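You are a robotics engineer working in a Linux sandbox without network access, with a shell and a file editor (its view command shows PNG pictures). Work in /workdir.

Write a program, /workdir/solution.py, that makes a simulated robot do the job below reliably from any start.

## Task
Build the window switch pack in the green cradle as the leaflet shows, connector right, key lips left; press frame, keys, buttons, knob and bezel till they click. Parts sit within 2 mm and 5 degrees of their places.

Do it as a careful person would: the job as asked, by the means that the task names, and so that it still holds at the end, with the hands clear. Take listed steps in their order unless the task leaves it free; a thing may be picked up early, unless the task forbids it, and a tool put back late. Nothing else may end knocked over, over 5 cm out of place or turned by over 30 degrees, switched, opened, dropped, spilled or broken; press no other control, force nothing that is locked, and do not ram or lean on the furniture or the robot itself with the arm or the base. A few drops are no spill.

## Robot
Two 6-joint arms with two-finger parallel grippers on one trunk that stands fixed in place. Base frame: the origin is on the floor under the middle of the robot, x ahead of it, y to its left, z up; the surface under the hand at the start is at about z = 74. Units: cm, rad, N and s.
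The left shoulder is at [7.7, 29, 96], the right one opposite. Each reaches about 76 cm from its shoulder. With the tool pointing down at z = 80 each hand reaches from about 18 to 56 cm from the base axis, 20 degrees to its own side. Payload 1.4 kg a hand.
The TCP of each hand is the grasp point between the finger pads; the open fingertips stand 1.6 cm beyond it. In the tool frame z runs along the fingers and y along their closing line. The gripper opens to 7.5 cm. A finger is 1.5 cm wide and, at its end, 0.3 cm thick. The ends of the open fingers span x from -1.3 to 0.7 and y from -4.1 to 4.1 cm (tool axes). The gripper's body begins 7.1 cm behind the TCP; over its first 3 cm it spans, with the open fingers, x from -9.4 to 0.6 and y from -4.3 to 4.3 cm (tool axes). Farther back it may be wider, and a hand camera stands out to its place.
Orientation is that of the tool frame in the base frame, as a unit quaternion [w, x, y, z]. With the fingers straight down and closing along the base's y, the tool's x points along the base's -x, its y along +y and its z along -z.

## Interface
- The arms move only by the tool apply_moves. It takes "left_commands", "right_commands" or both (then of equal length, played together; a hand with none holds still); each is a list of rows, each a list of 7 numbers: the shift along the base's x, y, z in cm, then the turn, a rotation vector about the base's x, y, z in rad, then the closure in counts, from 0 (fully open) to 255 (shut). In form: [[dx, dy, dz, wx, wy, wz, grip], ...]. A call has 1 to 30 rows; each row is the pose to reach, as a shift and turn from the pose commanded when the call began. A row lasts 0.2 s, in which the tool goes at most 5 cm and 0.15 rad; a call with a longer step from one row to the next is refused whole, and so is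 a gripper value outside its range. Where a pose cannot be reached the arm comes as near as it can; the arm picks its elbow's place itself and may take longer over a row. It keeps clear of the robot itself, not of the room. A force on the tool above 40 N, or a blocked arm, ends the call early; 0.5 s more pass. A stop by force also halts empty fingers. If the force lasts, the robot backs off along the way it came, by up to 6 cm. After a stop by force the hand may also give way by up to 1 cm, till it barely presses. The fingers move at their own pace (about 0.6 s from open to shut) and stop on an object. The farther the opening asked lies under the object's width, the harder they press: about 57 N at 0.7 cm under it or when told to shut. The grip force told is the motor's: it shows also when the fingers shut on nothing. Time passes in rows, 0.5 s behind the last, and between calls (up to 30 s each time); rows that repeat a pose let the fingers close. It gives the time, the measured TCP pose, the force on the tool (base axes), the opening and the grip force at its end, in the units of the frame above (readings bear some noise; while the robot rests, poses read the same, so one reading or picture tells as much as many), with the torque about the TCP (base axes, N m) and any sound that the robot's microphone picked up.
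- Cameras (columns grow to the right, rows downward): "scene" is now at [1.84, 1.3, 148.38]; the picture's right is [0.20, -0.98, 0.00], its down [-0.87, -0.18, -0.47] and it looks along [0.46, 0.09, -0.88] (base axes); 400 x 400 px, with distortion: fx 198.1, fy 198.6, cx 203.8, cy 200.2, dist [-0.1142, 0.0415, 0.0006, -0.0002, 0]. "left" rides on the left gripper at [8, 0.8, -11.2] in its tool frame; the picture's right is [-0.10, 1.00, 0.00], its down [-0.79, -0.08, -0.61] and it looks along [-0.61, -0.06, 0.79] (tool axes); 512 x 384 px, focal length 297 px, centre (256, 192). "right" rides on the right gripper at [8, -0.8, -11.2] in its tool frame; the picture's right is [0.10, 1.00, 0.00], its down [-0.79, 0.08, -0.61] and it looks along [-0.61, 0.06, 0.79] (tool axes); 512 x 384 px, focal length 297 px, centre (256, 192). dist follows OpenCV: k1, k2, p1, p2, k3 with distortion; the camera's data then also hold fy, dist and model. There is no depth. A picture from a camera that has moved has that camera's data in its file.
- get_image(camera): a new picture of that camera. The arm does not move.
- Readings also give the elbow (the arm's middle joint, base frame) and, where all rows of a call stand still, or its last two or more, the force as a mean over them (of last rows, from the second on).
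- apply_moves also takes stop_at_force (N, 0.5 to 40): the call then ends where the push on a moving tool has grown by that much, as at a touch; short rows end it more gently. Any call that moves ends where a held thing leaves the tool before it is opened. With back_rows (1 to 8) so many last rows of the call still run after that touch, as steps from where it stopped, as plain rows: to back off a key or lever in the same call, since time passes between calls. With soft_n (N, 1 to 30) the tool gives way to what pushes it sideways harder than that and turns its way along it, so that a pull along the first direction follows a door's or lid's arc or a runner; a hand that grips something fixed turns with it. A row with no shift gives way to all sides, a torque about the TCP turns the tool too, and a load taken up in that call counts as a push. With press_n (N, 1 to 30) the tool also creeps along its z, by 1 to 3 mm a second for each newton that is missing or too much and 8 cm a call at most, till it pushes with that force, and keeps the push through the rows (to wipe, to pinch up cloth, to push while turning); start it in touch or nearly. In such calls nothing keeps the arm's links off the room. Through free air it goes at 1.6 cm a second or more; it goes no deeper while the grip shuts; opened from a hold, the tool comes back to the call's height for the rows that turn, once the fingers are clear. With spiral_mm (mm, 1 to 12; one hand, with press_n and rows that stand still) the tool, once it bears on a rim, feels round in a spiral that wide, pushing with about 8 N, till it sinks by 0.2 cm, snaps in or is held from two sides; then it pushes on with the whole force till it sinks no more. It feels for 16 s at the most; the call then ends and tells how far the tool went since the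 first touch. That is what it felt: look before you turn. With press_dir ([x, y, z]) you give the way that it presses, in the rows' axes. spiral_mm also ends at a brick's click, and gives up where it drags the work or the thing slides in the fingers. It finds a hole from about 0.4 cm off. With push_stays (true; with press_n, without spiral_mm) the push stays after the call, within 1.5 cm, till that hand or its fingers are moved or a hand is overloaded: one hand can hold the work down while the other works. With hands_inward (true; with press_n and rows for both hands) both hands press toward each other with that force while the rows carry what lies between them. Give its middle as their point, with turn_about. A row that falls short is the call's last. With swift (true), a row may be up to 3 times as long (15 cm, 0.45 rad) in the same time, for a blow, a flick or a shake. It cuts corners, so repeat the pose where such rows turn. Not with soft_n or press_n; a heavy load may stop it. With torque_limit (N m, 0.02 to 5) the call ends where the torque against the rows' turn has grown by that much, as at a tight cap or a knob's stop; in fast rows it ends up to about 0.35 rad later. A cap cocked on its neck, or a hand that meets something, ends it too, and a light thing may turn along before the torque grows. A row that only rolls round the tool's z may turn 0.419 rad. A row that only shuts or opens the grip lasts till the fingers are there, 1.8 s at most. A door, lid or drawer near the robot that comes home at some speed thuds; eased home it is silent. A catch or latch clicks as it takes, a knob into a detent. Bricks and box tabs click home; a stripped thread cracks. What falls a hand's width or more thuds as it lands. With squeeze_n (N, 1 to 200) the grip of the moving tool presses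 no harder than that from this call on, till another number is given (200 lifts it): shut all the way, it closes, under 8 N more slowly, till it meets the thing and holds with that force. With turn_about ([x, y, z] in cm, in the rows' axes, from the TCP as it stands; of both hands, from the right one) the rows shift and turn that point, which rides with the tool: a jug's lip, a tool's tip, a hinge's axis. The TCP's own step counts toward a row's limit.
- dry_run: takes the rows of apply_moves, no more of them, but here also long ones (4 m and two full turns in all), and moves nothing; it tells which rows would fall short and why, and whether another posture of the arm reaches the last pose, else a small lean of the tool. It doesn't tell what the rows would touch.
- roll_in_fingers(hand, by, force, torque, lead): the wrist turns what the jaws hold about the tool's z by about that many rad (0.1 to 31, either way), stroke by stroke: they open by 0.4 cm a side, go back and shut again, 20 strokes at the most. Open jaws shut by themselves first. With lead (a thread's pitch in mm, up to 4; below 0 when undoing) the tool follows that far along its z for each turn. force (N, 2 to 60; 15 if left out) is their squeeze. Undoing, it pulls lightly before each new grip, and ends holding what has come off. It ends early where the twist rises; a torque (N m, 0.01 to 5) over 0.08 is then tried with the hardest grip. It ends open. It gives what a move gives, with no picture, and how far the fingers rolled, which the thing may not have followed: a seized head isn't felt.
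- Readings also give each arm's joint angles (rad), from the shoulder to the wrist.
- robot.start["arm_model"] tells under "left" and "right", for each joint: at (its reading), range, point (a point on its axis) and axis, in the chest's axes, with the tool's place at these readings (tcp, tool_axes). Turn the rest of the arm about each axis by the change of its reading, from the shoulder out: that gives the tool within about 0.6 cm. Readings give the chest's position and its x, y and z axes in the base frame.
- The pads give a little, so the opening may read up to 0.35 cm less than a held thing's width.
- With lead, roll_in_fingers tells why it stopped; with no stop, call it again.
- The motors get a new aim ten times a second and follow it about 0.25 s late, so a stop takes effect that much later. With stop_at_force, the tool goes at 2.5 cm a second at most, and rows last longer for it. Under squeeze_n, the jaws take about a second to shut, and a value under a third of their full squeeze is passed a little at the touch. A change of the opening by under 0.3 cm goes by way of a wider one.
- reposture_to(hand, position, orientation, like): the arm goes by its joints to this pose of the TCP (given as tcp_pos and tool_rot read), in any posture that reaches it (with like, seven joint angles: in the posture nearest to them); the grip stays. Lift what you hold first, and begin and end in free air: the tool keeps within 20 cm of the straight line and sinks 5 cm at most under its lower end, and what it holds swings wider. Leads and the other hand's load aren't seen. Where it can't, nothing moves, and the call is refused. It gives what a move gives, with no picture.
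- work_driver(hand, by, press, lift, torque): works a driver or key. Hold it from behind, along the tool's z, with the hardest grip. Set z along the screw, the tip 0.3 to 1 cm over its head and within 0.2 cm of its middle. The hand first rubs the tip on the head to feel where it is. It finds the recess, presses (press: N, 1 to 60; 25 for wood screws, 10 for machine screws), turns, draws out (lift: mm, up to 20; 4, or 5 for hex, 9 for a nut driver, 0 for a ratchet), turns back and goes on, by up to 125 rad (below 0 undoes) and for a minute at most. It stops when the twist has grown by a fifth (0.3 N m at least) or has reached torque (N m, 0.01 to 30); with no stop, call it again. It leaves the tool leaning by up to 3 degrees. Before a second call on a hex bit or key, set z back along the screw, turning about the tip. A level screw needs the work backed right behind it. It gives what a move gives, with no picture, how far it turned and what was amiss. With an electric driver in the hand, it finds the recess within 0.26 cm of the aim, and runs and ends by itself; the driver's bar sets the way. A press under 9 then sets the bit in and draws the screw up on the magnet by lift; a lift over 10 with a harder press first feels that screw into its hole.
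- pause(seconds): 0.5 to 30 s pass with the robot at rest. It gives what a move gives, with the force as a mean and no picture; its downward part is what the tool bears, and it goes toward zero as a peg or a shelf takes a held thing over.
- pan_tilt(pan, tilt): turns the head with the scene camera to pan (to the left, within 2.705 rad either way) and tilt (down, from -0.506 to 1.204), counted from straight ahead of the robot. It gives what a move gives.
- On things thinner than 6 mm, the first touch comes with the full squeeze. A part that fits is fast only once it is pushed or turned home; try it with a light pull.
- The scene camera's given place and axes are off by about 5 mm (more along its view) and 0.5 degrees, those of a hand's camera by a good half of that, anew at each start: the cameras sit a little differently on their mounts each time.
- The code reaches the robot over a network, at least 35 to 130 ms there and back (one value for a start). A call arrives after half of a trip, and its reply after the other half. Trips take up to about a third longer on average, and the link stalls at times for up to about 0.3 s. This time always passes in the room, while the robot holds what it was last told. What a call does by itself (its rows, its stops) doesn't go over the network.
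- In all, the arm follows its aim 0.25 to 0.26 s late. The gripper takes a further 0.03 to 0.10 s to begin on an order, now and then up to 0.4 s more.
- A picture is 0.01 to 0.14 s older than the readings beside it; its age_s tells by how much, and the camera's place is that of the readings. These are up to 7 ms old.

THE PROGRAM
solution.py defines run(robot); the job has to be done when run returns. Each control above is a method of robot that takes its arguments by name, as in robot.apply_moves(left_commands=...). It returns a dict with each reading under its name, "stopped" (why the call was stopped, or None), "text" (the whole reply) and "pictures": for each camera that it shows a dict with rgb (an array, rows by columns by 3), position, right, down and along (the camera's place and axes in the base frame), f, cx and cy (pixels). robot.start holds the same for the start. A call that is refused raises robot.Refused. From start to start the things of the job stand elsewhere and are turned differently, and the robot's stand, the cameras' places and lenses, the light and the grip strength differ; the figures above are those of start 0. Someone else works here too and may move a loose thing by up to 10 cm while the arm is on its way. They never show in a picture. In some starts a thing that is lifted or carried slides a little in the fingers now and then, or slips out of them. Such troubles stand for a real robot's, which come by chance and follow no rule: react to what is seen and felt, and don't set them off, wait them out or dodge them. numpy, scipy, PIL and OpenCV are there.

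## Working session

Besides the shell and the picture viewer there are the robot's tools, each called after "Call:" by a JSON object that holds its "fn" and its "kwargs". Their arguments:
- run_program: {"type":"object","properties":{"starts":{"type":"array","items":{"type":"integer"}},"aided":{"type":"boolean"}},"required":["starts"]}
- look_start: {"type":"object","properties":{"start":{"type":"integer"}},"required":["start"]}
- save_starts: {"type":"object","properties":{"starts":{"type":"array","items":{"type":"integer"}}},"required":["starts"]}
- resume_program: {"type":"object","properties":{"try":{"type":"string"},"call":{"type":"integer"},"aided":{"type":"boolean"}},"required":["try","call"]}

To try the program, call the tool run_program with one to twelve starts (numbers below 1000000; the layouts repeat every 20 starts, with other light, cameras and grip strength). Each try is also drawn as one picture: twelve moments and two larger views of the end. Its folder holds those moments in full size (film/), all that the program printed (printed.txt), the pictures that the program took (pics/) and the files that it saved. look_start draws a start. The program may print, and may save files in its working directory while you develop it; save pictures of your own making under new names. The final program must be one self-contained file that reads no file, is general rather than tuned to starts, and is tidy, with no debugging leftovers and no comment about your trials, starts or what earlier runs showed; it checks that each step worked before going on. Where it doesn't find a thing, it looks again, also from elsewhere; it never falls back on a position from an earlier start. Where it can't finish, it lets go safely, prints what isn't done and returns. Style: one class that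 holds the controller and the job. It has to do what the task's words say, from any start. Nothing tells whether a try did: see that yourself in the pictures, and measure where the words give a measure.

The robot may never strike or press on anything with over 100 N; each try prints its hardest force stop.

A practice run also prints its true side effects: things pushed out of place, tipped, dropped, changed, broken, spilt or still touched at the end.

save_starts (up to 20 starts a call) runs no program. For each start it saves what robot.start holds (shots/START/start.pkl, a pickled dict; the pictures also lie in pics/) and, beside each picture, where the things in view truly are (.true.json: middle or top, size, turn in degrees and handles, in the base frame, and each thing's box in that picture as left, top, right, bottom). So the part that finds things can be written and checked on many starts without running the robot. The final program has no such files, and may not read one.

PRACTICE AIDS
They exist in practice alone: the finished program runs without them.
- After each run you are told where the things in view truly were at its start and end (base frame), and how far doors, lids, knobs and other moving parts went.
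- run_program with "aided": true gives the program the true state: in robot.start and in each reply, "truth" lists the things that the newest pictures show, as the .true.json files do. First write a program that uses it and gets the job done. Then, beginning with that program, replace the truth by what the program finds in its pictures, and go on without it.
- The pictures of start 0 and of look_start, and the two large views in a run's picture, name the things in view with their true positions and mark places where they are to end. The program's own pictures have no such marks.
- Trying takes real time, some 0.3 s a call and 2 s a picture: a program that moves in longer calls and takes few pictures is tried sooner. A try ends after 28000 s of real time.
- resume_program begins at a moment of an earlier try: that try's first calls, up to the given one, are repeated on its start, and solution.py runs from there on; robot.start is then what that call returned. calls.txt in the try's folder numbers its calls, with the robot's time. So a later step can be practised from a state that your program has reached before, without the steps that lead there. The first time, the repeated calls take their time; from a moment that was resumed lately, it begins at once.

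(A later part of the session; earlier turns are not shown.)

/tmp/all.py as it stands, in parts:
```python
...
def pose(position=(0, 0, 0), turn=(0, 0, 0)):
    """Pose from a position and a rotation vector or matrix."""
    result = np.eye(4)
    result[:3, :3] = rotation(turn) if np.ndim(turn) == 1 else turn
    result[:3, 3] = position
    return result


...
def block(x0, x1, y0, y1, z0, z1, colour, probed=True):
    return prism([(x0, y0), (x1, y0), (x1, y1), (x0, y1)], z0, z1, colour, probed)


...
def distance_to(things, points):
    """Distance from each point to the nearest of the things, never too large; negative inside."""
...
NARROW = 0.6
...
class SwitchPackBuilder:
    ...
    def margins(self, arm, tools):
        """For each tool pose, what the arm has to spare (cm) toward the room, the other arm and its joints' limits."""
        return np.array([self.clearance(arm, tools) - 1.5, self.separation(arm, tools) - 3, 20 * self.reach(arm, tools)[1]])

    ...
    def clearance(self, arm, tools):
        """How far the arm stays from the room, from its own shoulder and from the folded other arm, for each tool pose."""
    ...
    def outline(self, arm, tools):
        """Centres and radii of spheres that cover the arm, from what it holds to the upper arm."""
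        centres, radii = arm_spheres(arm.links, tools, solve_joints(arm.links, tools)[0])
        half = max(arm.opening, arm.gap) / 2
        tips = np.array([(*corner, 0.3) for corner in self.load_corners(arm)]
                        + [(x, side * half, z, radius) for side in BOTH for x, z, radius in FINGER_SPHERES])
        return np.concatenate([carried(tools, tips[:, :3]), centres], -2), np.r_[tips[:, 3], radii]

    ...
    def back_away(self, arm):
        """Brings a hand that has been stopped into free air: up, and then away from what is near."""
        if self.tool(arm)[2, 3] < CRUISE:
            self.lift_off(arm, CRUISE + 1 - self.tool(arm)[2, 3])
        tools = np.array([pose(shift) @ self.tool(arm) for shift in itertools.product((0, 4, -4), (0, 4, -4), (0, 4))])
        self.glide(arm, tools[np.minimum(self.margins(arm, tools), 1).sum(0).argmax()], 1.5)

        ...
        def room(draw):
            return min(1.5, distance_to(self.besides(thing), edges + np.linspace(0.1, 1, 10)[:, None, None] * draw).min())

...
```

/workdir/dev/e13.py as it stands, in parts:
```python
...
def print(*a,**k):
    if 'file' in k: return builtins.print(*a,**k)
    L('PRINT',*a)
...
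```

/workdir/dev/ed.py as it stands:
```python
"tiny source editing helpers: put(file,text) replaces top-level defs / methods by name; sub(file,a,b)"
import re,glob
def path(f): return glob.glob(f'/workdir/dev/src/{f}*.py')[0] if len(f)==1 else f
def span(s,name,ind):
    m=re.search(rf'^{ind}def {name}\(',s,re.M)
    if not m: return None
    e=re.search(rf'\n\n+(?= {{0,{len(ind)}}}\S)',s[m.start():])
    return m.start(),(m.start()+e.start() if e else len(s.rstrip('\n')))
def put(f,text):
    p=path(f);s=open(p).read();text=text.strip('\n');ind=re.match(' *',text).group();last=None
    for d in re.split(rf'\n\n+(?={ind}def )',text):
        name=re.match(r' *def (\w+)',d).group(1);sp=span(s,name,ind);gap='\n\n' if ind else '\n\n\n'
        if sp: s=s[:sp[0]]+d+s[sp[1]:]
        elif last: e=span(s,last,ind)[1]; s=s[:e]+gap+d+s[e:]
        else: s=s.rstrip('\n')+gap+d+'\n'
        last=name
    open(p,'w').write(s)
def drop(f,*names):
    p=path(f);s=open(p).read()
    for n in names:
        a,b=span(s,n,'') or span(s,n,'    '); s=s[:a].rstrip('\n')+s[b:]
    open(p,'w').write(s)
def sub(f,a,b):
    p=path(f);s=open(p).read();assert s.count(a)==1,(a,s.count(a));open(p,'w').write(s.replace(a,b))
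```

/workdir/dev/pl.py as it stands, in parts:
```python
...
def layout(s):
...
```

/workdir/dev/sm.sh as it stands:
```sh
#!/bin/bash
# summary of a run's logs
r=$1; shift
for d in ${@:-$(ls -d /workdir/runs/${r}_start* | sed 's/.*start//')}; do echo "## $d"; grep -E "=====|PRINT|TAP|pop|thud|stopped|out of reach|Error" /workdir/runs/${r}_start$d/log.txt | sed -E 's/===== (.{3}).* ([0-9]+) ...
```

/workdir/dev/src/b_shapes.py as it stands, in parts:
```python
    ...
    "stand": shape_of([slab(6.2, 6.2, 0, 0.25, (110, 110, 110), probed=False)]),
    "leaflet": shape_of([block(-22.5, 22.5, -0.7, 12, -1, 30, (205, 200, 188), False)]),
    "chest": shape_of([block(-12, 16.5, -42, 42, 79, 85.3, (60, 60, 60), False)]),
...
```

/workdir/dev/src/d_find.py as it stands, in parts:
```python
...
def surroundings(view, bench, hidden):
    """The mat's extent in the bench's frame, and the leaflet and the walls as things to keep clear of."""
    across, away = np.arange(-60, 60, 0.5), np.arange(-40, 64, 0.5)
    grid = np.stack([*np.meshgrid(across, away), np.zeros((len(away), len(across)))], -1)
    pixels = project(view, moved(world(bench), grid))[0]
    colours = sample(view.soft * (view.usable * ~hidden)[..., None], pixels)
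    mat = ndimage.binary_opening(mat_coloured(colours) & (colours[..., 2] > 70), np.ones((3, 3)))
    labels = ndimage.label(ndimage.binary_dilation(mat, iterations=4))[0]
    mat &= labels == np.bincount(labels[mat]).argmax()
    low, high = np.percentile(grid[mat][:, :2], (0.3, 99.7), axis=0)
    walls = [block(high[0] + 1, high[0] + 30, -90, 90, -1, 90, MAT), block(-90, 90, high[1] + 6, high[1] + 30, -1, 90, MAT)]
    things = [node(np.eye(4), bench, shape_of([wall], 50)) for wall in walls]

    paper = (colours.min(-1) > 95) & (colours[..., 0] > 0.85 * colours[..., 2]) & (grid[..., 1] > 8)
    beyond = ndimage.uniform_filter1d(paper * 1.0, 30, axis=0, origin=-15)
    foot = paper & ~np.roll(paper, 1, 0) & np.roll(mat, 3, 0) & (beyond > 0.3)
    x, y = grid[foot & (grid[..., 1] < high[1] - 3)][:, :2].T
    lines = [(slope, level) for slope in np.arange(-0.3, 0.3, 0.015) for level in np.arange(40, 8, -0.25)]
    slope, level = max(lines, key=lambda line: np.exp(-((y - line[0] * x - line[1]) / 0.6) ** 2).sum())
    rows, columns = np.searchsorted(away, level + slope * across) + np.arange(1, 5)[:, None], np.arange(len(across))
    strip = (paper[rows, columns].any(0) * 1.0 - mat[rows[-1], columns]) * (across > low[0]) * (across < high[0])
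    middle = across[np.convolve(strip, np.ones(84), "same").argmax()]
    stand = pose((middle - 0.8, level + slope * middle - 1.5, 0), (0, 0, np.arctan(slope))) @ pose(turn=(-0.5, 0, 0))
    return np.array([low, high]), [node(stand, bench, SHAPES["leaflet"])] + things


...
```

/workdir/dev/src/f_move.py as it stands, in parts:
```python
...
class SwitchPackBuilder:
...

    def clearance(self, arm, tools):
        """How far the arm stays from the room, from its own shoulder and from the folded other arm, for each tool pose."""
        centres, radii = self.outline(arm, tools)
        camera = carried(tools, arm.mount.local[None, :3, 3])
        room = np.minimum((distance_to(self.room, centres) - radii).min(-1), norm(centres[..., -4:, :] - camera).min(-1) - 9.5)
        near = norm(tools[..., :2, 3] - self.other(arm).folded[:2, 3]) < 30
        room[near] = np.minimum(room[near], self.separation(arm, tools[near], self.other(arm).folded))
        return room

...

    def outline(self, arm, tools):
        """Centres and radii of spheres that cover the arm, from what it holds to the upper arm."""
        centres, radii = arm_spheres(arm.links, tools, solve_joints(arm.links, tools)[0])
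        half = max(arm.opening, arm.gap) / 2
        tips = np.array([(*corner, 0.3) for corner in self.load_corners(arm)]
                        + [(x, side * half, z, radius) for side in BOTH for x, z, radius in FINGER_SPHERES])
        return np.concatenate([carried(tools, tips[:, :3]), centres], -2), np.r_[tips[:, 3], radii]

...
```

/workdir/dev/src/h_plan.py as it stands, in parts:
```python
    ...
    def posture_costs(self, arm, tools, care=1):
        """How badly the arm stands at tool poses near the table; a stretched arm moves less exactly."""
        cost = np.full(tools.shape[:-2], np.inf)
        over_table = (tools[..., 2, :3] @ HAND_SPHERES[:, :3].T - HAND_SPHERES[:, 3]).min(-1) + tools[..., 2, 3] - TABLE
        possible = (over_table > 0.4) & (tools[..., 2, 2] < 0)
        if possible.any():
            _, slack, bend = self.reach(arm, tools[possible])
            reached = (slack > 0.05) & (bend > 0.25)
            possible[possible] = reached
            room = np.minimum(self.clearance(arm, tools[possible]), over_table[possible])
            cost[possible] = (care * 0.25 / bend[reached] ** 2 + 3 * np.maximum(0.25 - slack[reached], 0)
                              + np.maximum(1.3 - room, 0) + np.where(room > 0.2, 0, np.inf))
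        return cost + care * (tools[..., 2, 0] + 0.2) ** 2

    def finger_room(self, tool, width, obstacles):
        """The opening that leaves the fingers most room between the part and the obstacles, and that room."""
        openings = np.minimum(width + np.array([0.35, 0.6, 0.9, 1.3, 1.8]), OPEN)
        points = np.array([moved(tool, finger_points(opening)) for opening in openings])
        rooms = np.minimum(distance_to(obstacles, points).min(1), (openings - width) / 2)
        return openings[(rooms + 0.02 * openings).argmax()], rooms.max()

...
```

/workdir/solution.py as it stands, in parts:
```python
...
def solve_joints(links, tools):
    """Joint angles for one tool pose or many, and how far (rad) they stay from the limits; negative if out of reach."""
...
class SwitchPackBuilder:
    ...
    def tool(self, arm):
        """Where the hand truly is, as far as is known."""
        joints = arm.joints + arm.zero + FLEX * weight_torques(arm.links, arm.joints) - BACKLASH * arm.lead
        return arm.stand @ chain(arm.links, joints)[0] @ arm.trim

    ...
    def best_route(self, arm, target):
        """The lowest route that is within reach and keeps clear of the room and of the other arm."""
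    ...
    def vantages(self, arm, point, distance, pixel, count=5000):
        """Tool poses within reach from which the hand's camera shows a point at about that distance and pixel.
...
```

View /tmp/m.png

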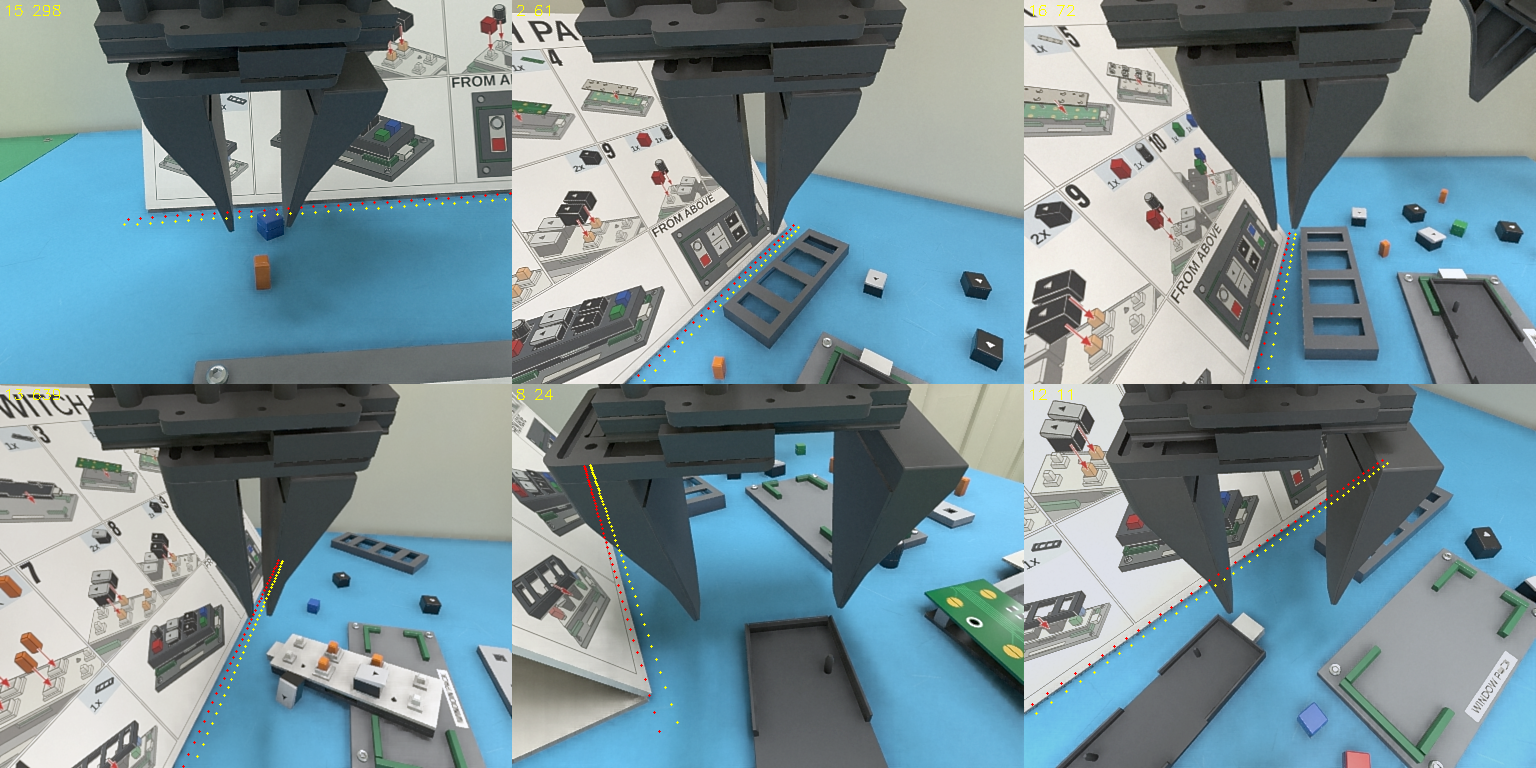

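```bash
cd /workdir/dev && python3 - <<'EOF'
from ed import *
sub('b','block(-22.5, 22.5, -0.7, 12, -1, 30,','block(-22.5, 22.5, 0, 12, -1, 30,')
sub('d','level + slope * middle - 1.5','level + slope * middle - 1.3')
EOF
(python3 pl.py 0 1 2 3 4 5 6 7 8 9 > /tmp/a.txt & python3 pl.py 10 11 12 13 14 15 16 17 18 19 > /tmp/b.txt; wait; cat /tmp/a.txt /tmp/b.txt)
```

```text
0 [51.  7.] fra:l5(5.2,26) sil:r50l25(4.4,64) bez:NONE(0.0,71) 3s
1 [ 45. -11.] 2s
2 [52. 18.] fra:l-0(3.9,21) gre:l30l25(8.0,39) bez:l50l45l45(9.7,66) 4s
3 [47. 11.] fra:r-0l45(8.6,41) gre:r40l30(3.5,59) 4s
4 [54. 11.] bez:l50r30r50l45(32.0,71) bla:r50l30(5.0,66) 5s
5 [ 51. -30.] 2s
6 [46. 12.] fra:r-0l35(9.3,45) 2s
7 [ 55. -10.] hou:l40r-5(5.1,62) boa:l5r-5(9.6,53) bez:r40r35(4.6,61) 7s
8 [49.  8.] hou:l-5l20(6.0,45) pus:r35l50l20(7.1,52) fra:l5(3.8,26) sil:l50l15(3.9,65) bez:l40l10l20(11.6,66) 9s
9 [50.  7.] fra:r-0l15(5.4,26) 5s
10 [ 46. -35.] 1s
11 [51.  7.] fra:r-0l15(5.4,27) sil:NONE(0.0,69) blu:NONE(0.0,72) 4s
12 [49.  8.] fra:l-0(7.7,25) sil:r35l20(4.4,63) 2s
13 [49.  7.] fra:l5(4.0,26) bla:l50l25(5.9,68) blu:l50l30(3.7,63) 4s
14 [47. 10.] fra:l-5(3.8,21) 2s
15 [53. 10.] sil:r50l25(4.7,62) bla:l30l30(3.9,59) blu:NONE(0.0,55) bez:l45l50(5.1,70) 4s
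16 [48. 12.] fra:l-5(4.0,20) 2s
17 [49.  9.] fra:l5(3.6,27) sil:l50l15(7.1,66) sil:r50l20(4.3,64) 4s
18 [46. 11.] fra:l-0(6.2,27) sil:l50(8.0,67) 2s
19 [47. 12.] boa:l-0l20(3.6,29) bez:l35l-10l20(5.4,62) 6s
```

```bash
cd /workdir/dev && python3 - <<'EOF'
from ed import *
sub('f','''    def clearance(self, arm, tools):
        """How far the arm stays from the room, from its own shoulder and from the folded other arm, for each tool pose."""
        centres, radii = self.outline(arm, tools)''','''    def clearance(self, arm, tools, opening=None):
        """How far the arm stays from the room, from its own shoulder and from the folded other arm, for each tool pose."""
        centres, radii = self.outline(arm, tools, opening)''')
sub('f','def outline(self, arm, tools):','def outline(self, arm, tools, opening=None):')
sub('f','half = max(arm.opening, arm.gap) / 2','half = (opening or max(arm.opening, arm.gap)) / 2')
sub('h','self.clearance(arm, tools[possible])','self.clearance(arm, tools[possible], NARROW)')
sub('h','distance_to(obstacles, points).min(1), (openings','distance_to(obstacles + self.room[:2], points).min(1), (openings')
EOF
(python3 pl.py 0 1 2 3 4 5 6 7 8 9 > /tmp/a.txt & python3 pl.py 10 11 12 13 14 15 16 17 18 19 > /tmp/b.txt; wait; cat /tmp/a.txt /tmp/b.txt); cat fake.py | head -40
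```

```text
0 [51.  7.] fra:l-0l15(5.7,26) sil:r50l25(4.3,64) bez:NONE(0.0,71) 4s
1 [ 45. -11.] 1s
2 [52. 18.] fra:l-0(3.9,21) gre:l30l25(8.0,39) bez:l50(4.7,66) 3s
3 [47. 11.] fra:r-0l45(8.6,41) gre:r40l30(3.5,59) 3s
4 [54. 11.] bez:l50r30r50l45(31.5,71) bla:r50l30(5.0,66) 5s
5 [ 51. -30.] 2s
6 [46. 12.] fra:r-0l35(9.3,45) 2s
7 [ 55. -10.] hou:l40r-5(5.1,62) boa:l5r-5(9.6,53) bez:r40r35(4.6,61) 7s
8 [49.  8.] hou:l5l20(5.9,45) pus:r35l50l20(7.1,52) fra:l5(3.8,26) sil:l50l15(3.9,65) bez:l40l10l20(11.6,66) 9s
9 [50.  7.] fra:r-0l15(5.4,26) 4s
10 [ 46. -35.] 1s
11 [51.  7.] fra:r-0l15(5.4,27) sil:NONE(0.0,69) blu:NONE(0.0,72) 4s
12 [49.  8.] fra:l-0(7.7,25) sil:r35l20(4.4,63) 2s
13 [49.  7.] fra:l5(4.0,26) bla:l50l25(5.9,68) blu:l50l30(3.7,63) 4s
14 [47. 10.] fra:l-5(3.9,21) 2s
15 [53. 10.] sil:r50l25(4.7,62) bla:l30l30(3.9,59) bez:l45l50(5.1,70) 4s
16 [48. 12.] fra:l-5(4.2,20) 2s
17 [49.  9.] fra:l5(3.6,27) sil:l50l15(7.1,66) sil:r50l20(4.3,64) 4s
18 [46. 11.] fra:l-0(6.2,27) sil:l50(8.0,67) 2s
19 [47. 12.] boa:l-0l20(3.6,29) bez:l35l-10l20(5.4,62) 6s
"offline check of perception on the pictures of run 010"
from lib import *
os.chdir('/tmp');exec(open('/workdir/dev/tap.py').read());L=print
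C=calls(rundir(10,int(sys.argv[1])))
class R:
    start=C[0][2];n=0;t=0
    def mark(s,*a,**k):pass
    def get_image(s,camera): return s.next
r=R();b=Dev(r);b.withdraw=lambda a:0;I=[i for i,c in enumerate(C) if c[0]=='get_image']
b.note(C[I[0]-1][2]);r.next=C[I[0]][2];b.find_bench()
for k,i in enumerate([I[x] for x in (4,11,1,43,50,40,3,5,9,45,47)]):
    m=C[i-1][1];b.note(C[i-2][2]);arm=b.arms[m['arm']=='right'];arm.opening=round(m['gap']/.6)*.6;arm.lead=m['last']['lead'];r.next=C[i][2]
    v,=b.look([arm],[b.cradle])
    if k>5:b.take_stock(v)
print(b.missing())
```

```bash
cd /workdir/dev && cat src/*.py tap.py e13.py > ../solution.py && python3 chk.py && mkdir -p bak/r24 && cp src/*.py bak/r24/ && cat > t.py <<'EOF'
from pl import *
b=layout(10);a=b.arms[0]
for arm in b.arms: arm.joints=solve_joints(arm.links,arm.folded)[0]
for i in range(3):
    T,S,c=b.vantages(a,b.bench.local[:3,3],24,(256,85));T=T[c.argmin()];t=time.time();r=b.best_route(a,T);print(len(r),b.margins(a,r).min(1),time.time()-t);a.joints=solve_joints(a.links,T)[0]
b.glide=lambda a,T,s:print(T[:3,3]-b.tool(a)[:3,3]);b.back_away(a)
EOF
python3 t.py
```

```text
unused: ['os', 'quaternion_matrix'] ['__init__', 'build']
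23 [ 1.24 11.15  4.08] 0.008154153823852539
9 [ 4.2   8.22 12.35] 0.004773616790771484
9 [ 4.2   7.21 14.38] 0.004752159118652344
[0.   0.   1.25]
[0. 0. 0.]
```

Call:
{"fn": "run_program", "kwargs": {"starts": [23,30,35,39,40,41,24,28,29,31,33,27], "aided": true}}

```text
start 23: the program ran to its end; ended at 1195 s after 663 calls; force stops 0; side effects: none; picture: runs/024_start23/film.png
truly, at the start (base frame, cm): dark grey housing middle [37.3, 32.9, 74.9], turned -42.0 degrees; green circuit board middle [29.5, 28.3, 75.2], turned -45.0 degrees; silicone key pad middle [25.8, 19.8, 75.5], turned -43.0 degrees; orange pusher middle [41.4, 45.5, 75.0], turned -30.0 degrees; orange pusher middle [34.6, 15.6, 75.0], turned -57.0 degrees; orange pusher middle [50.9, 17.4, 75.0], turned 76.0 degrees; orange pusher middle [44.9, -10.6, 75.0], turned -147.0 degrees; white guide frame middle [34.3, -0.9, 74.7], turned 115.0 degrees; silver window key middle [54.9, -2.5, 74.9], turned -64.0 degrees; silver window key middle [48.4, -3.2, 74.9], turned -60.0 degrees; black window key middle [52.5, 2.0, 74.9], turned -90.0 degrees; black window key middle [55.3, -9.9, 74.9], turned -174.0 degrees; green push button middle [58.7, -4.2, 74.7], turned 150.0 degrees; black mirror knob middle [44.8, -19.0, 75.0], turned 99.0 degrees; grey trim bezel middle [62.1, 7.5, 74.7], turned -49.0 degrees; leaflet middle [67.0, 31.0, 87.3], turned -42.0 degrees
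truly, at the end (base frame, cm): dark grey housing middle [46.8, 11.2, 75.7], turned -45.0 degrees; white guide frame middle [46.3, 11.7, 76.7], turned -45.0 degrees; silver window key middle [43.9, 12.4, 77.5], turned -46.0 degrees; silver window key middle [45.5, 14.1, 77.5], turned -45.0 degrees; black window key middle [48.5, 11.1, 77.5], turned -45.0 degrees; black window key middle [46.8, 9.4, 77.5], turned -45.0 degrees; red push button middle [41.3, 14.9, 77.5], turned -135.0 degrees; blue push button middle [51.3, 8.4, 77.5], turned -45.0 degrees; green push button middle [49.6, 6.7, 77.5], turned 46.0 degrees; black mirror knob middle [43.0, 16.6, 77.7], turned 45.0 degrees; grey trim bezel middle [46.3, 11.7, 76.8], turned 136.0 degrees; grey tray middle [10.1, 41.9, 75.1], turned -45.0 degrees; door middle [15.7, -79.3, 99.9], turned to 0.0 degrees (shut 0.0, open 100.0)
truly, parts that move: door turns from 0 (shut) to 100 (open) degrees: 0 at the start, 0 to 0 on the way, 0 at the end
17 10 0

start 30: the program ran to its end; ended at 1581 s after 992 calls; force stops 0; side effects: none; picture: runs/024_start30/film.png
truly, at the start (base frame, cm): dark grey housing middle [56.0, -13.1, 74.9], turned -89.0 degrees; green circuit board middle [46.9, -14.5, 75.4], turned -98.0 degrees; silicone key pad middle [37.3, -12.5, 75.5], turned -89.0 degrees; orange pusher middle [36.5, -45.3, 75.0], turned -75.0 degrees; orange pusher middle [29.3, -63.0, 75.0], turned 19.0 degrees; orange pusher middle [31.2, -34.7, 75.0], turned 123.0 degrees; orange pusher middle [25.0, -54.1, 75.0], turned 151.0 degrees; white guide frame middle [30.5, -13.3, 75.7], turned -88.0 degrees; silver window key middle [45.1, -45.7, 74.9], turned -95.0 degrees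; silver window key middle [48.2, -53.7, 74.9], turned -91.0 degrees; black window key middle [44.2, -53.6, 74.9], turned -77.0 degrees; black window key middle [28.1, -45.2, 74.9], turned -109.0 degrees; red push button middle [30.1, -27.1, 74.7], turned -120.0 degrees; green push button middle [40.1, -33.5, 74.7], turned -158.0 degrees; black mirror knob middle [40.7, -45.7, 75.0], turned -11.0 degrees; grey trim bezel middle [56.8, -45.5, 74.7], turned -90.0 degrees
truly, at the end (base frame, cm): dark grey housing middle [46.0, -35.2, 75.7], turned -90.0 degrees; white guide frame middle [46.0, -34.5, 76.7], turned -90.0 degrees; silver window key middle [47.2, -32.3, 77.5], turned -91.0 degrees; silver window key middle [44.8, -32.3, 77.5], turned -91.0 degrees; black window key middle [44.8, -36.5, 77.5], turned -91.0 degrees; black window key middle [47.2, -36.5, 77.5], turned -90.0 degrees; red push button middle [44.8, -28.7, 77.5], turned 90.0 degrees; blue push button middle [47.2, -40.3, 77.5], turned 1.0 degrees; green push button middle [44.8, -40.3, 77.5], turned 90.0 degrees; black mirror knob middle [47.2, -28.7, 77.7], turned -103.0 degrees; grey trim bezel middle [46.0, -34.5, 76.8], turned 90.0 degrees
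17 10 0

start 35: the program ran to its end; ended at 1180 s after 621 calls; force stops 0; side effects: none; picture: runs/024_start35/film.png
truly, at the start (base frame, cm): dark grey housing middle [43.4, 38.8, 74.9], turned 118.0 degrees; green circuit board middle [38.7, 25.1, 75.4], turned -41.0 degrees; silicone key pad middle [31.6, 22.7, 75.2], turned -43.0 degrees; orange pusher middle [36.3, 2.6, 75.0], turned 149.0 degrees; orange pusher middle [56.3, 22.1, 75.0], turned -43.0 degrees; orange pusher middle [69.4, -9.3, 75.0], turned -152.0 degrees; orange pusher middle [47.2, 9.6, 75.0], turned 75.0 degrees; white guide frame middle [26.8, 16.1, 75.7], turned -42.0 degrees; silver window key middle [64.4, -1.8, 74.9], turned -22.0 degrees; silver window key middle [64.4, -9.0, 74.9], turned 74.0 degrees; black window key middle [56.9, -0.4, 74.9], turned 119.0 degrees; black window key middle [58.8, -7.5, 74.9], turned -37.0 degrees; red push button middle [43.8, -0.8, 74.7], turned -130.0 degrees; blue push button middle [60.4, 25.0, 74.7], turned -110.0 degrees; green push button middle [46.8, -12.9, 74.7], turned -67.0 degrees; black mirror knob middle [47.2, -5.4, 75.0], turned 167.0 degrees
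truly, at the end (base frame, cm): dark grey housing middle [53.9, 11.1, 75.7], turned -45.0 degrees; white guide frame middle [53.4, 11.6, 76.7], turned -45.0 degrees; silver window key middle [52.7, 14.1, 77.5], turned -45.0 degrees; silver window key middle [51.0, 12.4, 77.5], turned -45.0 degrees; black window key middle [53.9, 9.4, 77.5], turned -44.0 degrees; black window key middle [55.6, 11.1, 77.5], turned -44.0 degrees; red push button middle [48.4, 14.9, 77.5], turned 134.0 degrees; blue push button middle [58.4, 8.4, 77.5], turned -134.0 degrees; green push button middle [56.7, 6.7, 77.5], turned -135.0 degrees; black mirror knob middle [50.1, 16.6, 77.7], turned 119.0 degrees; grey trim bezel middle [53.4, 11.6, 76.8], turned 135.0 degrees; grey tray middle [17.2, 41.9, 75.1], turned -45.0 degrees; door middle [22.8, -79.3, 99.9], turned to 0.0 degrees (shut 0.0, open 100.0)
truly, parts that move: door turns from 0 (shut) to 100 (open) degrees: 0 at the start, 0 to 0 on the way, 0 at the end
17 10 0

start 39: the program ran to its end; ended at 1239 s after 705 calls; force stops 0; side effects: none; picture: runs/024_start39/film.png
truly, at the start (base frame, cm): dark grey housing middle [44.7, 30.5, 74.9], turned -45.0 degrees; green circuit board middle [34.5, 30.3, 74.1], turned -46.0 degrees; silicone key pad middle [24.6, 20.9, 75.5], turned -43.0 degrees; orange pusher middle [53.0, 18.5, 75.0], turned 51.0 degrees; orange pusher middle [47.6, -3.3, 75.0], turned 118.0 degrees; orange pusher middle [43.4, 21.5, 75.0], turned 108.0 degrees; orange pusher middle [53.7, -2.5, 75.0], turned -153.0 degrees; white guide frame middle [26.3, 6.2, 75.3], turned -47.0 degrees; silver window key middle [58.6, 3.7, 74.9], turned -38.0 degrees; black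 window key middle [52.4, 1.4, 74.9], turned -171.0 degrees; black window key middle [56.8, -5.8, 74.9], turned -94.0 degrees; red push button middle [63.2, 0.1, 74.7], turned 34.0 degrees; blue push button middle [32.7, -2.1, 74.7], turned 108.0 degrees; green push button middle [46.4, -8.4, 74.7], turned -18.0 degrees; black mirror knob middle [34.2, 14.0, 75.0], turned 40.0 degrees; grey trim bezel middle [64.4, 8.4, 74.7], turned 137.0 degrees
truly, at the end (base frame, cm): dark grey housing middle [46.8, 11.1, 75.7], turned -45.0 degrees; white guide frame middle [46.3, 11.6, 76.7], turned -45.0 degrees; silver window key middle [43.9, 12.4, 77.5], turned -44.0 degrees; silver window key middle [45.5, 14.1, 77.5], turned -45.0 degrees; black window key middle [48.5, 11.1, 77.5], turned -45.0 degrees; black window key middle [46.8, 9.4, 77.5], turned -45.0 degrees; red push button middle [41.3, 14.9, 77.5], turned -45.0 degrees; blue push button middle [51.3, 8.4, 77.5], turned 45.0 degrees; green push button middle [49.6, 6.7, 77.5], turned -134.0 degrees; black mirror knob middle [43.0, 16.6, 77.7], turned -2.0 degrees; grey trim bezel middle [46.3, 11.6, 76.8], turned -45.0 degrees; grey tray middle [10.1, 41.9, 75.1], turned -45.0 degrees; door middle [15.7, -79.3, 99.9], turned to 0.0 degrees (shut 0.0, open 100.0)
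truly, parts that move: door turns from 0 (shut) to 100 (open) degrees: 0 at the start, 0 to 0 on the way, 0 at the end
17 10 0

start 40: the program ran to its end; ended at 1819 s after 1205 calls; force stops 0; side effects: none; picture: runs/024_start40/film.png
truly, at the start (base frame, cm): dark grey housing middle [48.8, 21.3, 74.9], turned -50.0 degrees; green circuit board middle [36.4, 23.7, 75.4], turned -47.0 degrees; silicone key pad middle [30.8, 15.3, 75.5], turned -49.0 degrees; orange pusher middle [54.9, -10.3, 75.0], turned 49.0 degrees; orange pusher middle [61.3, -17.2, 75.0], turned -13.0 degrees; orange pusher middle [37.4, -8.1, 75.0], turned -38.0 degrees; white guide frame middle [24.7, 11.5, 75.7], turned -48.0 degrees; silver window key middle [59.9, 8.5, 74.9], turned -61.0 degrees; silver window key middle [64.5, -4.9, 74.9], turned -56.0 degrees; black window key middle [59.0, -0.6, 74.9], turned -62.0 degrees; black window key middle [58.5, -6.1, 74.9], turned -75.0 degrees; red push button middle [39.2, -1.1, 74.7], turned 80.0 degrees; blue push button middle [32.5, 0.3, 74.7], turned -71.0 degrees; green push button middle [30.1, 2.6, 74.7], turned -155.0 degrees; black mirror knob middle [47.8, -13.2, 75.0], turned 45.0 degrees; grey trim bezel middle [71.0, 0.3, 74.7], turned -67.0 degrees
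truly, at the end (base frame, cm): dark grey housing middle [50.4, 7.6, 75.7], turned -45.0 degrees; white guide frame middle [49.9, 8.1, 76.7], turned -45.0 degrees; silver window key middle [49.2, 10.6, 77.5], turned -46.0 degrees; silver window key middle [47.5, 8.9, 77.5], turned -45.0 degrees; black window key middle [52.1, 7.6, 77.5], turned -45.0 degrees; black window key middle [50.4, 5.9, 77.5], turned -45.0 degrees; red push button middle [49.7, 20.9, 74.7], turned 167.0 degrees; grey trim bezel middle [71.0, 0.3, 74.7], turned -67.0 degrees; grey tray middle [13.7, 38.4, 75.1], turned -45.0 degrees; door middle [19.2, -82.9, 99.9], turned to 0.0 degrees (shut 0.0, open 100.0)
truly, parts that move: door turns from 0 (shut) to 100 (open) degrees: 0 at the start, 0 to 0 on the way, 0 at the end
12 5 0

start 41: the program ran to its end; ended at 1187 s after 706 calls; force stops 0; side effects: none; picture: runs/024_start41/film.png
truly, at the start (base frame, cm): dark grey housing middle [55.8, 13.3, 74.9], turned -94.0 degrees; green circuit board middle [46.0, 11.3, 75.4], turned -90.0 degrees; silicone key pad middle [36.6, 11.3, 75.5], turned -99.0 degrees; orange pusher middle [42.8, 20.5, 75.0], turned 120.0 degrees; orange pusher middle [33.4, -21.7, 75.0], turned 154.0 degrees; orange pusher middle [35.6, -26.1, 75.0], turned 153.0 degrees; white guide frame middle [28.1, 12.0, 75.7], turned -84.0 degrees; silver window key middle [48.3, -22.1, 74.9], turned -78.0 degrees; silver window key middle [48.8, -30.5, 74.9], turned -74.0 degrees; black window key middle [38.3, -22.3, 74.9], turned -122.0 degrees; black window key middle [37.3, -34.7, 74.9], turned -114.0 degrees; red push button middle [33.6, 1.1, 74.7], turned -158.0 degrees;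 blue push button middle [32.3, -30.2, 74.7], turned -154.0 degrees; green push button middle [40.5, 0.7, 74.7], turned -128.0 degrees; black mirror knob middle [27.1, -0.2, 75.0], turned 138.0 degrees; grey trim bezel middle [55.9, -13.7, 74.7], turned -98.0 degrees
truly, at the end (base frame, cm): dark grey housing middle [46.0, -10.2, 75.7], turned -90.0 degrees; white guide frame middle [46.0, -9.5, 76.7], turned -90.0 degrees; silver window key middle [47.2, -7.3, 77.5], turned -90.0 degrees; silver window key middle [44.8, -7.3, 77.5], turned -89.0 degrees; black window key middle [44.8, -11.5, 77.5], turned -91.0 degrees; black window key middle [47.2, -11.5, 77.5], turned -91.0 degrees; red push button middle [44.8, -3.7, 77.5], turned 90.0 degrees; blue push button middle [47.2, -15.3, 77.5], turned 90.0 degrees; green push button middle [44.8, -15.3, 77.5], turned 90.0 degrees; black mirror knob middle [47.2, -3.7, 77.7], turned 48.0 degrees; grey trim bezel middle [46.0, -9.5, 76.8], turned 90.0 degrees; grey tray middle [41.8, 37.5, 75.1], turned -90.0 degrees
17 10 0

start 24: the program ran to its end; ended at 1198 s after 648 calls; force stops 0; side effects: none; picture: runs/024_start24/film.png
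truly, at the start (base frame, cm): dark grey housing middle [54.1, 28.2, 74.9], turned -41.0 degrees; green circuit board middle [39.9, 27.7, 75.4], turned -58.0 degrees; silicone key pad middle [33.6, 22.7, 75.5], turned -44.0 degrees; orange pusher middle [41.3, 16.2, 75.0], turned 131.0 degrees; orange pusher middle [64.5, -2.1, 75.0], turned 17.0 degrees; orange pusher middle [61.2, 20.4, 75.0], turned 144.0 degrees; orange pusher middle [40.5, 6.4, 75.0], turned -173.0 degrees; white guide frame middle [27.9, 15.2, 75.7], turned -49.0 degrees; silver window key middle [62.3, 2.7, 74.9], turned -24.0 degrees; silver window key middle [59.5, -9.6, 74.9], turned -66.0 degrees; black window key middle [55.1, -4.1, 74.9], turned -53.0 degrees; black window key middle [69.9, -12.4, 74.9], turned 114.0 degrees; red push button middle [50.6, -6.8, 74.7], turned -166.0 degrees; blue push button middle [48.6, 39.8, 74.7], turned -4.0 degrees; green push button middle [49.7, -15.1, 74.7], turned 56.0 degrees; black mirror knob middle [38.9, 0.3, 75.0], turned 25.0 degrees
truly, at the end (base frame, cm): white guide frame middle [53.3, 11.7, 76.7], turned -45.0 degrees; silver window key middle [52.6, 14.1, 77.5], turned -47.0 degrees; silver window key middle [50.9, 12.4, 77.5], turned -46.0 degrees; black window key middle [55.6, 11.1, 77.5], turned -45.0 degrees; black window key middle [53.9, 9.4, 77.5], turned -45.0 degrees; red push button middle [48.4, 14.9, 77.5], turned 135.0 degrees; blue push button middle [58.3, 8.4, 77.5], turned -45.0 degrees; green push button middle [56.6, 6.7, 77.5], turned -46.0 degrees; black mirror knob middle [50.1, 16.6, 77.7], turned -20.0 degrees; grey trim bezel middle [53.3, 11.7, 76.8], turned -45.0 degrees; grey tray middle [17.2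, 41.9, 75.1], turned -45.0 degrees; door middle [22.8, -79.3, 99.9], turned to 0.0 degrees (shut 0.0, open 100.0)
truly, parts that move: door turns from 0 (shut) to 100 (open) degrees: 0 at the start, 0 to 0 on the way, 0 at the end
17 10 0

start 28: the program ran to its end; ended at 1208 s after 679 calls; force stops 0; side effects: none; picture: runs/024_start28/film.png
truly, at the start (base frame, cm): dark grey housing middle [50.2, 23.8, 74.9], turned 115.0 degrees; green circuit board middle [35.5, 24.0, 75.4], turned -54.0 degrees; silicone key pad middle [29.6, 17.3, 75.5], turned -45.0 degrees; orange pusher middle [48.7, 0.2, 74.4], turned 120.0 degrees; orange pusher middle [24.2, 2.2, 75.0], turned 69.0 degrees; orange pusher middle [36.6, -1.6, 75.0], turned 136.0 degrees; orange pusher middle [51.3, -5.3, 75.0], turned 57.0 degrees; white guide frame middle [23.8, 11.4, 75.7], turned -41.0 degrees; silver window key middle [58.6, -2.1, 74.9], turned -125.0 degrees; silver window key middle [63.5, 0.0, 74.9], turned 113.0 degrees; black window key middle [39.5, -4.8, 74.9], turned -52.0 degrees; black window key middle [48.3, -14.5, 74.9], turned -47.0 degrees; red push button middle [28.6, -2.0, 74.7], turned 13.0 degrees; green push button middle [57.9, -12.9, 74.7], turned 30.0 degrees; black mirror knob middle [43.4, 14.8, 75.0], turned 39.0 degrees; grey trim bezel middle [68.0, 7.0, 74.7], turned 143.0 degrees
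truly, at the end (base frame, cm): dark grey housing middle [50.4, 7.6, 75.7], turned -45.0 degrees; white guide frame middle [49.9, 8.1, 76.7], turned -45.0 degrees; silver window key middle [49.1, 10.5, 77.5], turned -45.0 degrees; silver window key middle [47.4, 8.8, 77.5], turned -45.0 degrees; black window key middle [52.1, 7.6, 77.5], turned -45.0 degrees; black window key middle [50.4, 5.9, 77.5], turned -45.0 degrees; blue push button middle [19.7, 7.3, 74.7], turned -54.0 degrees; grey trim bezel middle [68.0, 7.0, 74.7], turned 143.0 degrees; grey tray middle [13.6, 38.4, 75.1], turned -45.0 degrees
truly, parts that move: door turns from 0 (shut) to 100 (open) degrees: 0 at the start, 0 to 0 on the way, 0 at the end
15 8 0

start 29: the program ran to its end; ended at 1229 s after 705 calls; force stops 0; side effects: none; picture: runs/024_start29/film.png
truly, at the start (base frame, cm): dark grey housing middle [46.9, 24.7, 74.9], turned 127.0 degrees; green circuit board middle [36.7, 23.7, 75.4], turned -43.0 degrees; silicone key pad middle [29.0, 17.9, 75.5], turned -46.0 degrees; orange pusher middle [30.3, 0.1, 75.0], turned -179.0 degrees; orange pusher middle [34.3, 0.9, 75.0], turned -74.0 degrees; orange pusher middle [44.3, -19.6, 75.0], turned 77.0 degrees; orange pusher middle [54.9, 13.9, 75.0], turned 54.0 degrees; white guide frame middle [21.9, 10.0, 75.7], turned -43.0 degrees; silver window key middle [58.7, -0.8, 74.9], turned -44.0 degrees; silver window key middle [56.6, -12.6, 74.9], turned -66.0 degrees; black window key middle [56.9, -5.2, 74.9], turned -80.0 degrees; black window key middle [56.8, -18.7, 74.9], turned 19.0 degrees; red push button middle [50.4, -14.1, 74.7], turned -161.0 degrees; blue push button middle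 [44.7, 5.0, 74.7], turned 136.0 degrees; green push button middle [61.2, 15.9, 74.7], turned -57.0 degrees; black mirror knob middle [71.1, -14.9, 75.0], turned 120.0 degrees
truly, at the end (base frame, cm): white guide frame middle [49.9, 8.1, 76.7], turned -45.0 degrees; silver window key middle [49.1, 10.5, 77.5], turned -46.0 degrees; silver window key middle [47.4, 8.8, 77.5], turned -45.0 degrees; black window key middle [50.4, 5.8, 77.5], turned -46.0 degrees; black window key middle [52.1, 7.5, 77.5], turned -45.0 degrees; red push button middle [44.9, 11.3, 77.5], turned 135.0 degrees; blue push button middle [54.8, 4.8, 77.5], turned 45.0 degrees; green push button middle [53.1, 3.1, 77.5], turned -135.0 degrees; black mirror knob middle [46.6, 13.0, 77.7], turned 80.0 degrees; grey trim bezel middle [49.9, 8.1, 76.8], turned 135.0 degrees; grey tray middle [13.7, 38.4, 75.1], turned -45.0 degrees; door middle [19.2, -82.9, 99.9], turned to 0.0 degrees (shut 0.0, open 100.0)
truly, parts that move: door turns from 0 (shut) to 100 (open) degrees: 0 at the start, 0 to 0 on the way, 0 at the end
17 10 0

start 31: the program ran to its end; ended at 1314 s after 700 calls; force stops 0; side effects: none; picture: runs/024_start31/film.png
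truly, at the start (base frame, cm): dark grey housing middle [44.0, 29.3, 74.9], turned -42.0 degrees; green circuit board middle [34.8, 22.4, 75.4], turned -43.0 degrees; silicone key pad middle [30.2, 17.5, 75.5], turned -49.0 degrees; orange pusher middle [56.0, -7.3, 75.0], turned 100.0 degrees; orange pusher middle [40.2, 9.7, 75.0], turned 68.0 degrees; orange pusher middle [42.3, -14.9, 75.0], turned 105.0 degrees; orange pusher middle [45.3, 20.6, 75.0], turned -93.0 degrees; white guide frame middle [23.1, 9.2, 75.7], turned -22.0 degrees; silver window key middle [60.8, 0.0, 74.9], turned -76.0 degrees; black window key middle [51.0, -5.6, 74.9], turned 51.0 degrees; black window key middle [47.3, -14.0, 74.9], turned -62.0 degrees; green push button middle [45.0, -8.0, 74.7], turned 20.0 degrees; black mirror knob middle [48.9, 18.2, 75.0], turned 176.0 degrees; grey trim bezel middle [64.9, 9.0, 74.7], turned -47.0 degrees; leaflet middle [67.6, 26.8, 87.3], turned -44.0 degrees; grey tray middle [13.7, 38.4, 75.1], turned -45.0 degrees
truly, at the end (base frame, cm): white guide frame middle [49.8, 8.1, 76.7], turned -45.0 degrees; silver window key middle [49.1, 10.6, 77.5], turned -45.0 degrees; silver window key middle [47.4, 8.9, 77.5], turned -45.0 degrees; black window key middle [50.4, 5.9, 77.5], turned -45.0 degrees; black window key middle [52.1, 7.6, 77.5], turned -45.0 degrees; red push button middle [44.9, 11.4, 77.5], turned -135.0 degrees; blue push button middle [54.8, 4.9, 77.5], turned 136.0 degrees; green push button middle [53.1, 3.2, 77.5], turned -44.0 degrees; black mirror knob middle [46.5, 13.1, 77.7], turned 126.0 degrees; grey trim bezel middle [49.8, 8.1, 76.8], turned 135.0 degrees; grey tray middle [13.7, 38.4, 75.1], turned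 -45.0 degrees; door middle [19.2, -82.9, 99.9], turned to 0.0 degrees (shut 0.0, open 100.0)
truly, parts that move: door turns from 0 (shut) to 100 (open) degrees: 0 at the start, 0 to 0 on the way, 0 at the end
17 11 1

start 33: the program ran to its end; ended at 1242 s after 715 calls; force stops 0; side effects: none; picture: runs/024_start33/film.png
truly, at the start (base frame, cm): dark grey housing middle [44.4, 26.0, 74.9], turned -47.0 degrees; green circuit board middle [36.7, 23.4, 75.4], turned -49.0 degrees; silicone key pad middle [31.9, 18.0, 75.5], turned -47.0 degrees; orange pusher middle [37.4, 0.6, 75.0], turned -66.0 degrees; orange pusher middle [49.7, 28.2, 75.0], turned 74.0 degrees; white guide frame middle [23.5, 11.2, 75.7], turned -45.0 degrees; silver window key middle [62.6, 1.1, 74.9], turned -59.0 degrees; silver window key middle [55.6, -12.6, 74.9], turned -45.0 degrees; black window key middle [56.2, -6.2, 74.9], turned -45.0 degrees; red push button middle [41.3, 13.2, 74.7], turned 73.0 degrees; blue push button middle [64.6, 6.5, 74.7], turned -149.0 degrees; black mirror knob middle [40.1, -3.8, 75.0], turned -24.0 degrees; grey trim bezel middle [71.2, -13.7, 74.7], turned 11.0 degrees; grey tray middle [13.7, 38.4, 75.1], turned -45.0 degrees; leaflet middle [71.2, 25.3, 87.3], turned -47.0 degrees; door middle [19.2, -82.9, 99.9], turned to 0.0 degrees (shut 0.0, open 100.0)
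truly, at the end (base frame, cm): white guide frame middle [49.8, 8.1, 76.7], turned -45.0 degrees; silver window key middle [47.4, 8.9, 77.5], turned -45.0 degrees; silver window key middle [49.1, 10.6, 77.5], turned -44.0 degrees; black window key middle [50.3, 5.9, 77.5], turned -44.0 degrees; black window key middle [52.0, 7.6, 77.5], turned -45.0 degrees; red push button middle [44.8, 11.4, 77.5], turned 45.0 degrees; blue push button middle [54.7, 4.9, 77.5], turned 135.0 degrees; green push button middle [53.1, 3.2, 77.5], turned -45.0 degrees; black mirror knob middle [46.5, 13.1, 77.7], turned -100.0 degrees; grey trim bezel middle [49.8, 8.1, 76.8], turned -45.0 degrees; grey tray middle [13.7, 38.4, 75.1], turned -45.0 degrees; door middle [19.2, -82.9, 99.9], turned to 0.0 degrees (shut 0.0, open 100.0)
truly, parts that move: door turns from 0 (shut) to 100 (open) degrees: 0 at the start, 0 to 0 on the way, 0 at the end
17 10 0

start 27: the program ran to its end; ended at 1017 s after 314 calls; force stops 0; side effects: wp housing is still touched; picture: runs/024_start27/film.png
truly, at the start (base frame, cm): dark grey housing middle [64.5, 9.3, 74.9], turned 86.0 degrees; green circuit board middle [56.0, 11.3, 75.4], turned -90.0 degrees; silicone key pad middle [49.2, 10.9, 75.5], turned -96.0 degrees; orange pusher middle [43.5, -24.6, 75.0], turned 47.0 degrees; orange pusher middle [55.1, 20.6, 75.0], turned -96.0 degrees; orange pusher middle [49.8, 20.2, 75.0], turned -94.0 degrees; white guide frame middle [37.7, 10.5, 75.7], turned -93.0 degrees; silver window key middle [59.9, -24.8, 74.9], turned -108.0 degrees; black window key middle [49.2, -24.0, 74.9], turned -97.0 degrees; red push button middle [67.6, -6.5, 74.7], turned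 -76.0 degrees; blue push button middle [36.4, 0.7, 74.7], turned -82.0 degrees; green push button middle [31.5, 13.0, 74.7], turned -40.0 degrees; black mirror knob middle [36.8, -22.5, 75.0], turned -77.0 degrees; grey trim bezel middle [65.8, -19.6, 74.7], turned 90.0 degrees; grey tray middle [51.8, 37.5, 75.1], turned -90.0 degrees
truly, at the end (base frame, cm): dark grey housing middle [29.6, -31.1, 97.0], turned -180.0 degrees; green circuit board middle [56.0, 11.3, 75.4], turned -90.0 degrees; silicone key pad middle [49.2, 10.9, 75.5], turned -96.0 degrees; orange pusher middle [43.5, -24.6, 75.0], turned 47.0 degrees; orange pusher middle [45.0, 1.0, 75.0], turned 149.0 degrees; white guide frame middle [37.7, 10.5, 75.7], turned -93.0 degrees; silver window key middle [59.9, -24.8, 74.9], turned -108.0 degrees; silver window key middle [57.7, -30.7, 74.9], turned -131.0 degrees; black window key middle [49.2, -24.0, 74.9], turned -97.0 degrees; black window key middle [58.9, -38.3, 74.9], turned -74.0 degrees; red push button middle [67.6, -6.5, 74.7], turned -76.0 degrees; blue push button middle [36.4, 0.7, 74.7], turned -82.0 degrees; black mirror knob middle [36.8, -22.5, 75.0], turned -77.0 degrees; grey trim bezel middle [65.8, -19.6, 74.7], turned 90.0 degrees; grey tray middle [51.8, 37.5, 75.1], turned -90.0 degrees
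0 0 0
```

```bash
cd /workdir/dev; ./sm.sh 024 | cut -c1-900
```

```text
## 23
hou25 boa61 pad91 fra121 pus172 pus208 pus236 pus263 sil289 sil316 bla349 bla382 red420 kno453 gre511 blu561 bez616 ! The switch pack is built. 
## 24
hou25 boa57 pad84 fra114 pus136 pus173 pus202 pus245 sil294 sil329 bla374 bla402 red450 kno481 gre509 blu549 ! blue button has slid in the fingers. bez606 ! The switch pack is built. 
## 27
hou25  ! 51 apply_moves {'stopped': 'stopped in row 12 (right hand): the hel ! right arm stopped short: stopped in row 12 (right hand): the held th ! housing is not home. 6x ! no housing is to be seen. ! Giving up: the housing could not be built in. Not done: housing, boa 
## 28
hou24 boa69 pad94 fra121 pus170 pus200 pus248 pus288 sil361 sil405 bla446 bla474 red497 kno528 gre579 blu621  ! 635 apply_moves {'right hand out of reach, approached as far as the ! right arm stopped short: out of reach.  ! 637 apply_moves {'right hand out of reach, approached as far as the  ! 638 apply_moves {'left hand out of reach, approached as far as the  ! left arm stopped short: stopped in row 7 (left hand): the arm was bl  ! 643 apply_moves {'right hand out of reach, approached as far as the  ! 644 apply_moves {'left hand out of reach, approached as far as the  ! left arm stopped short: out of reach.  ! 649 apply_moves {'right hand out of reach, approached as far as the  ! 650 apply_moves {'left hand out of reach, approached as far as the  ! left arm stopped short: out of reach.  ! 655 apply_moves {'right hand out of reach, approached as far as the  ! 656 apply_moves {'left hand 
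## 29
hou24 boa74 pad112 fra149 pus188 pus219 pus278 pus315 sil348 sil370 bla418 bla459 red487 kno525  ! 562 apply_moves {'heard': 'snap', 'stops so far': 1, 'stopped': 'st gre565 blu601 bez640 ! The switch pack is built. 
## 30
hou27 ! housing has slid in the fingers. boa127 pad163 fra197 pus242 pus296 pus381 pus439 sil526 sil562 ! silver key has slid in the fingers. bla636 bla687 red734 kno784 gre824 blu885 bez938 ! The switch pack is built. 
## 31
hou24 boa63 pad105 fra130 pus194 pus228 pus255 pus279 sil335 sil360 TAP360  ! 407 apply_moves {'heard': 'pop'} TAP410 bla418 bla438 red476 kno519 gre544 blu575 TAP575 ! fingers have not caught the blue button. bez647 ! The switch pack is built. 
## 33
hou24 boa55 pad83 fra116 pus169 pus205 pus237 pus283 sil337 sil368 bla403 bla435 TAP435 red481 kno514 gre561 blu600 bez668 ! The switch pack is built. 
## 35
hou25 boa60 pad88 fra135 pus191 pus214 pus241 pus273 sil321 sil352 bla395 bla418 red456 kno480 gre506 ! green button has slid in the fingers. blu553 bez574 ! The switch pack is built. 
## 39
hou25 boa68 pad126 fra149 pus193 pus215 pus253 pus283 sil330 sil364 bla402 bla447 red484 kno541 gre574 blu625 bez656 ! The switch pack is built. 
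## 40
hou24 boa54 pad91 fra115 pus153 pus181 pus221 pus269 sil309 sil331 bla371 bla401 red443  ! 454 apply_moves {'stopped': 'stopped in row 1 (left hand): the held ! left arm stopped short: stopped in row 1 (left hand): the held thing 7x ! red button does not go in. ! Giving up: the red button could not be built in. Not done: red butto 
## 41
hou25 TAP81 TAP90 boa98 pad136 fra167 pus212 pus238 pus280 pus316 sil369 sil395 bla438 bla483 red529 kno557 gre581 blu612 bez653 ! The switch pack is built. 
```

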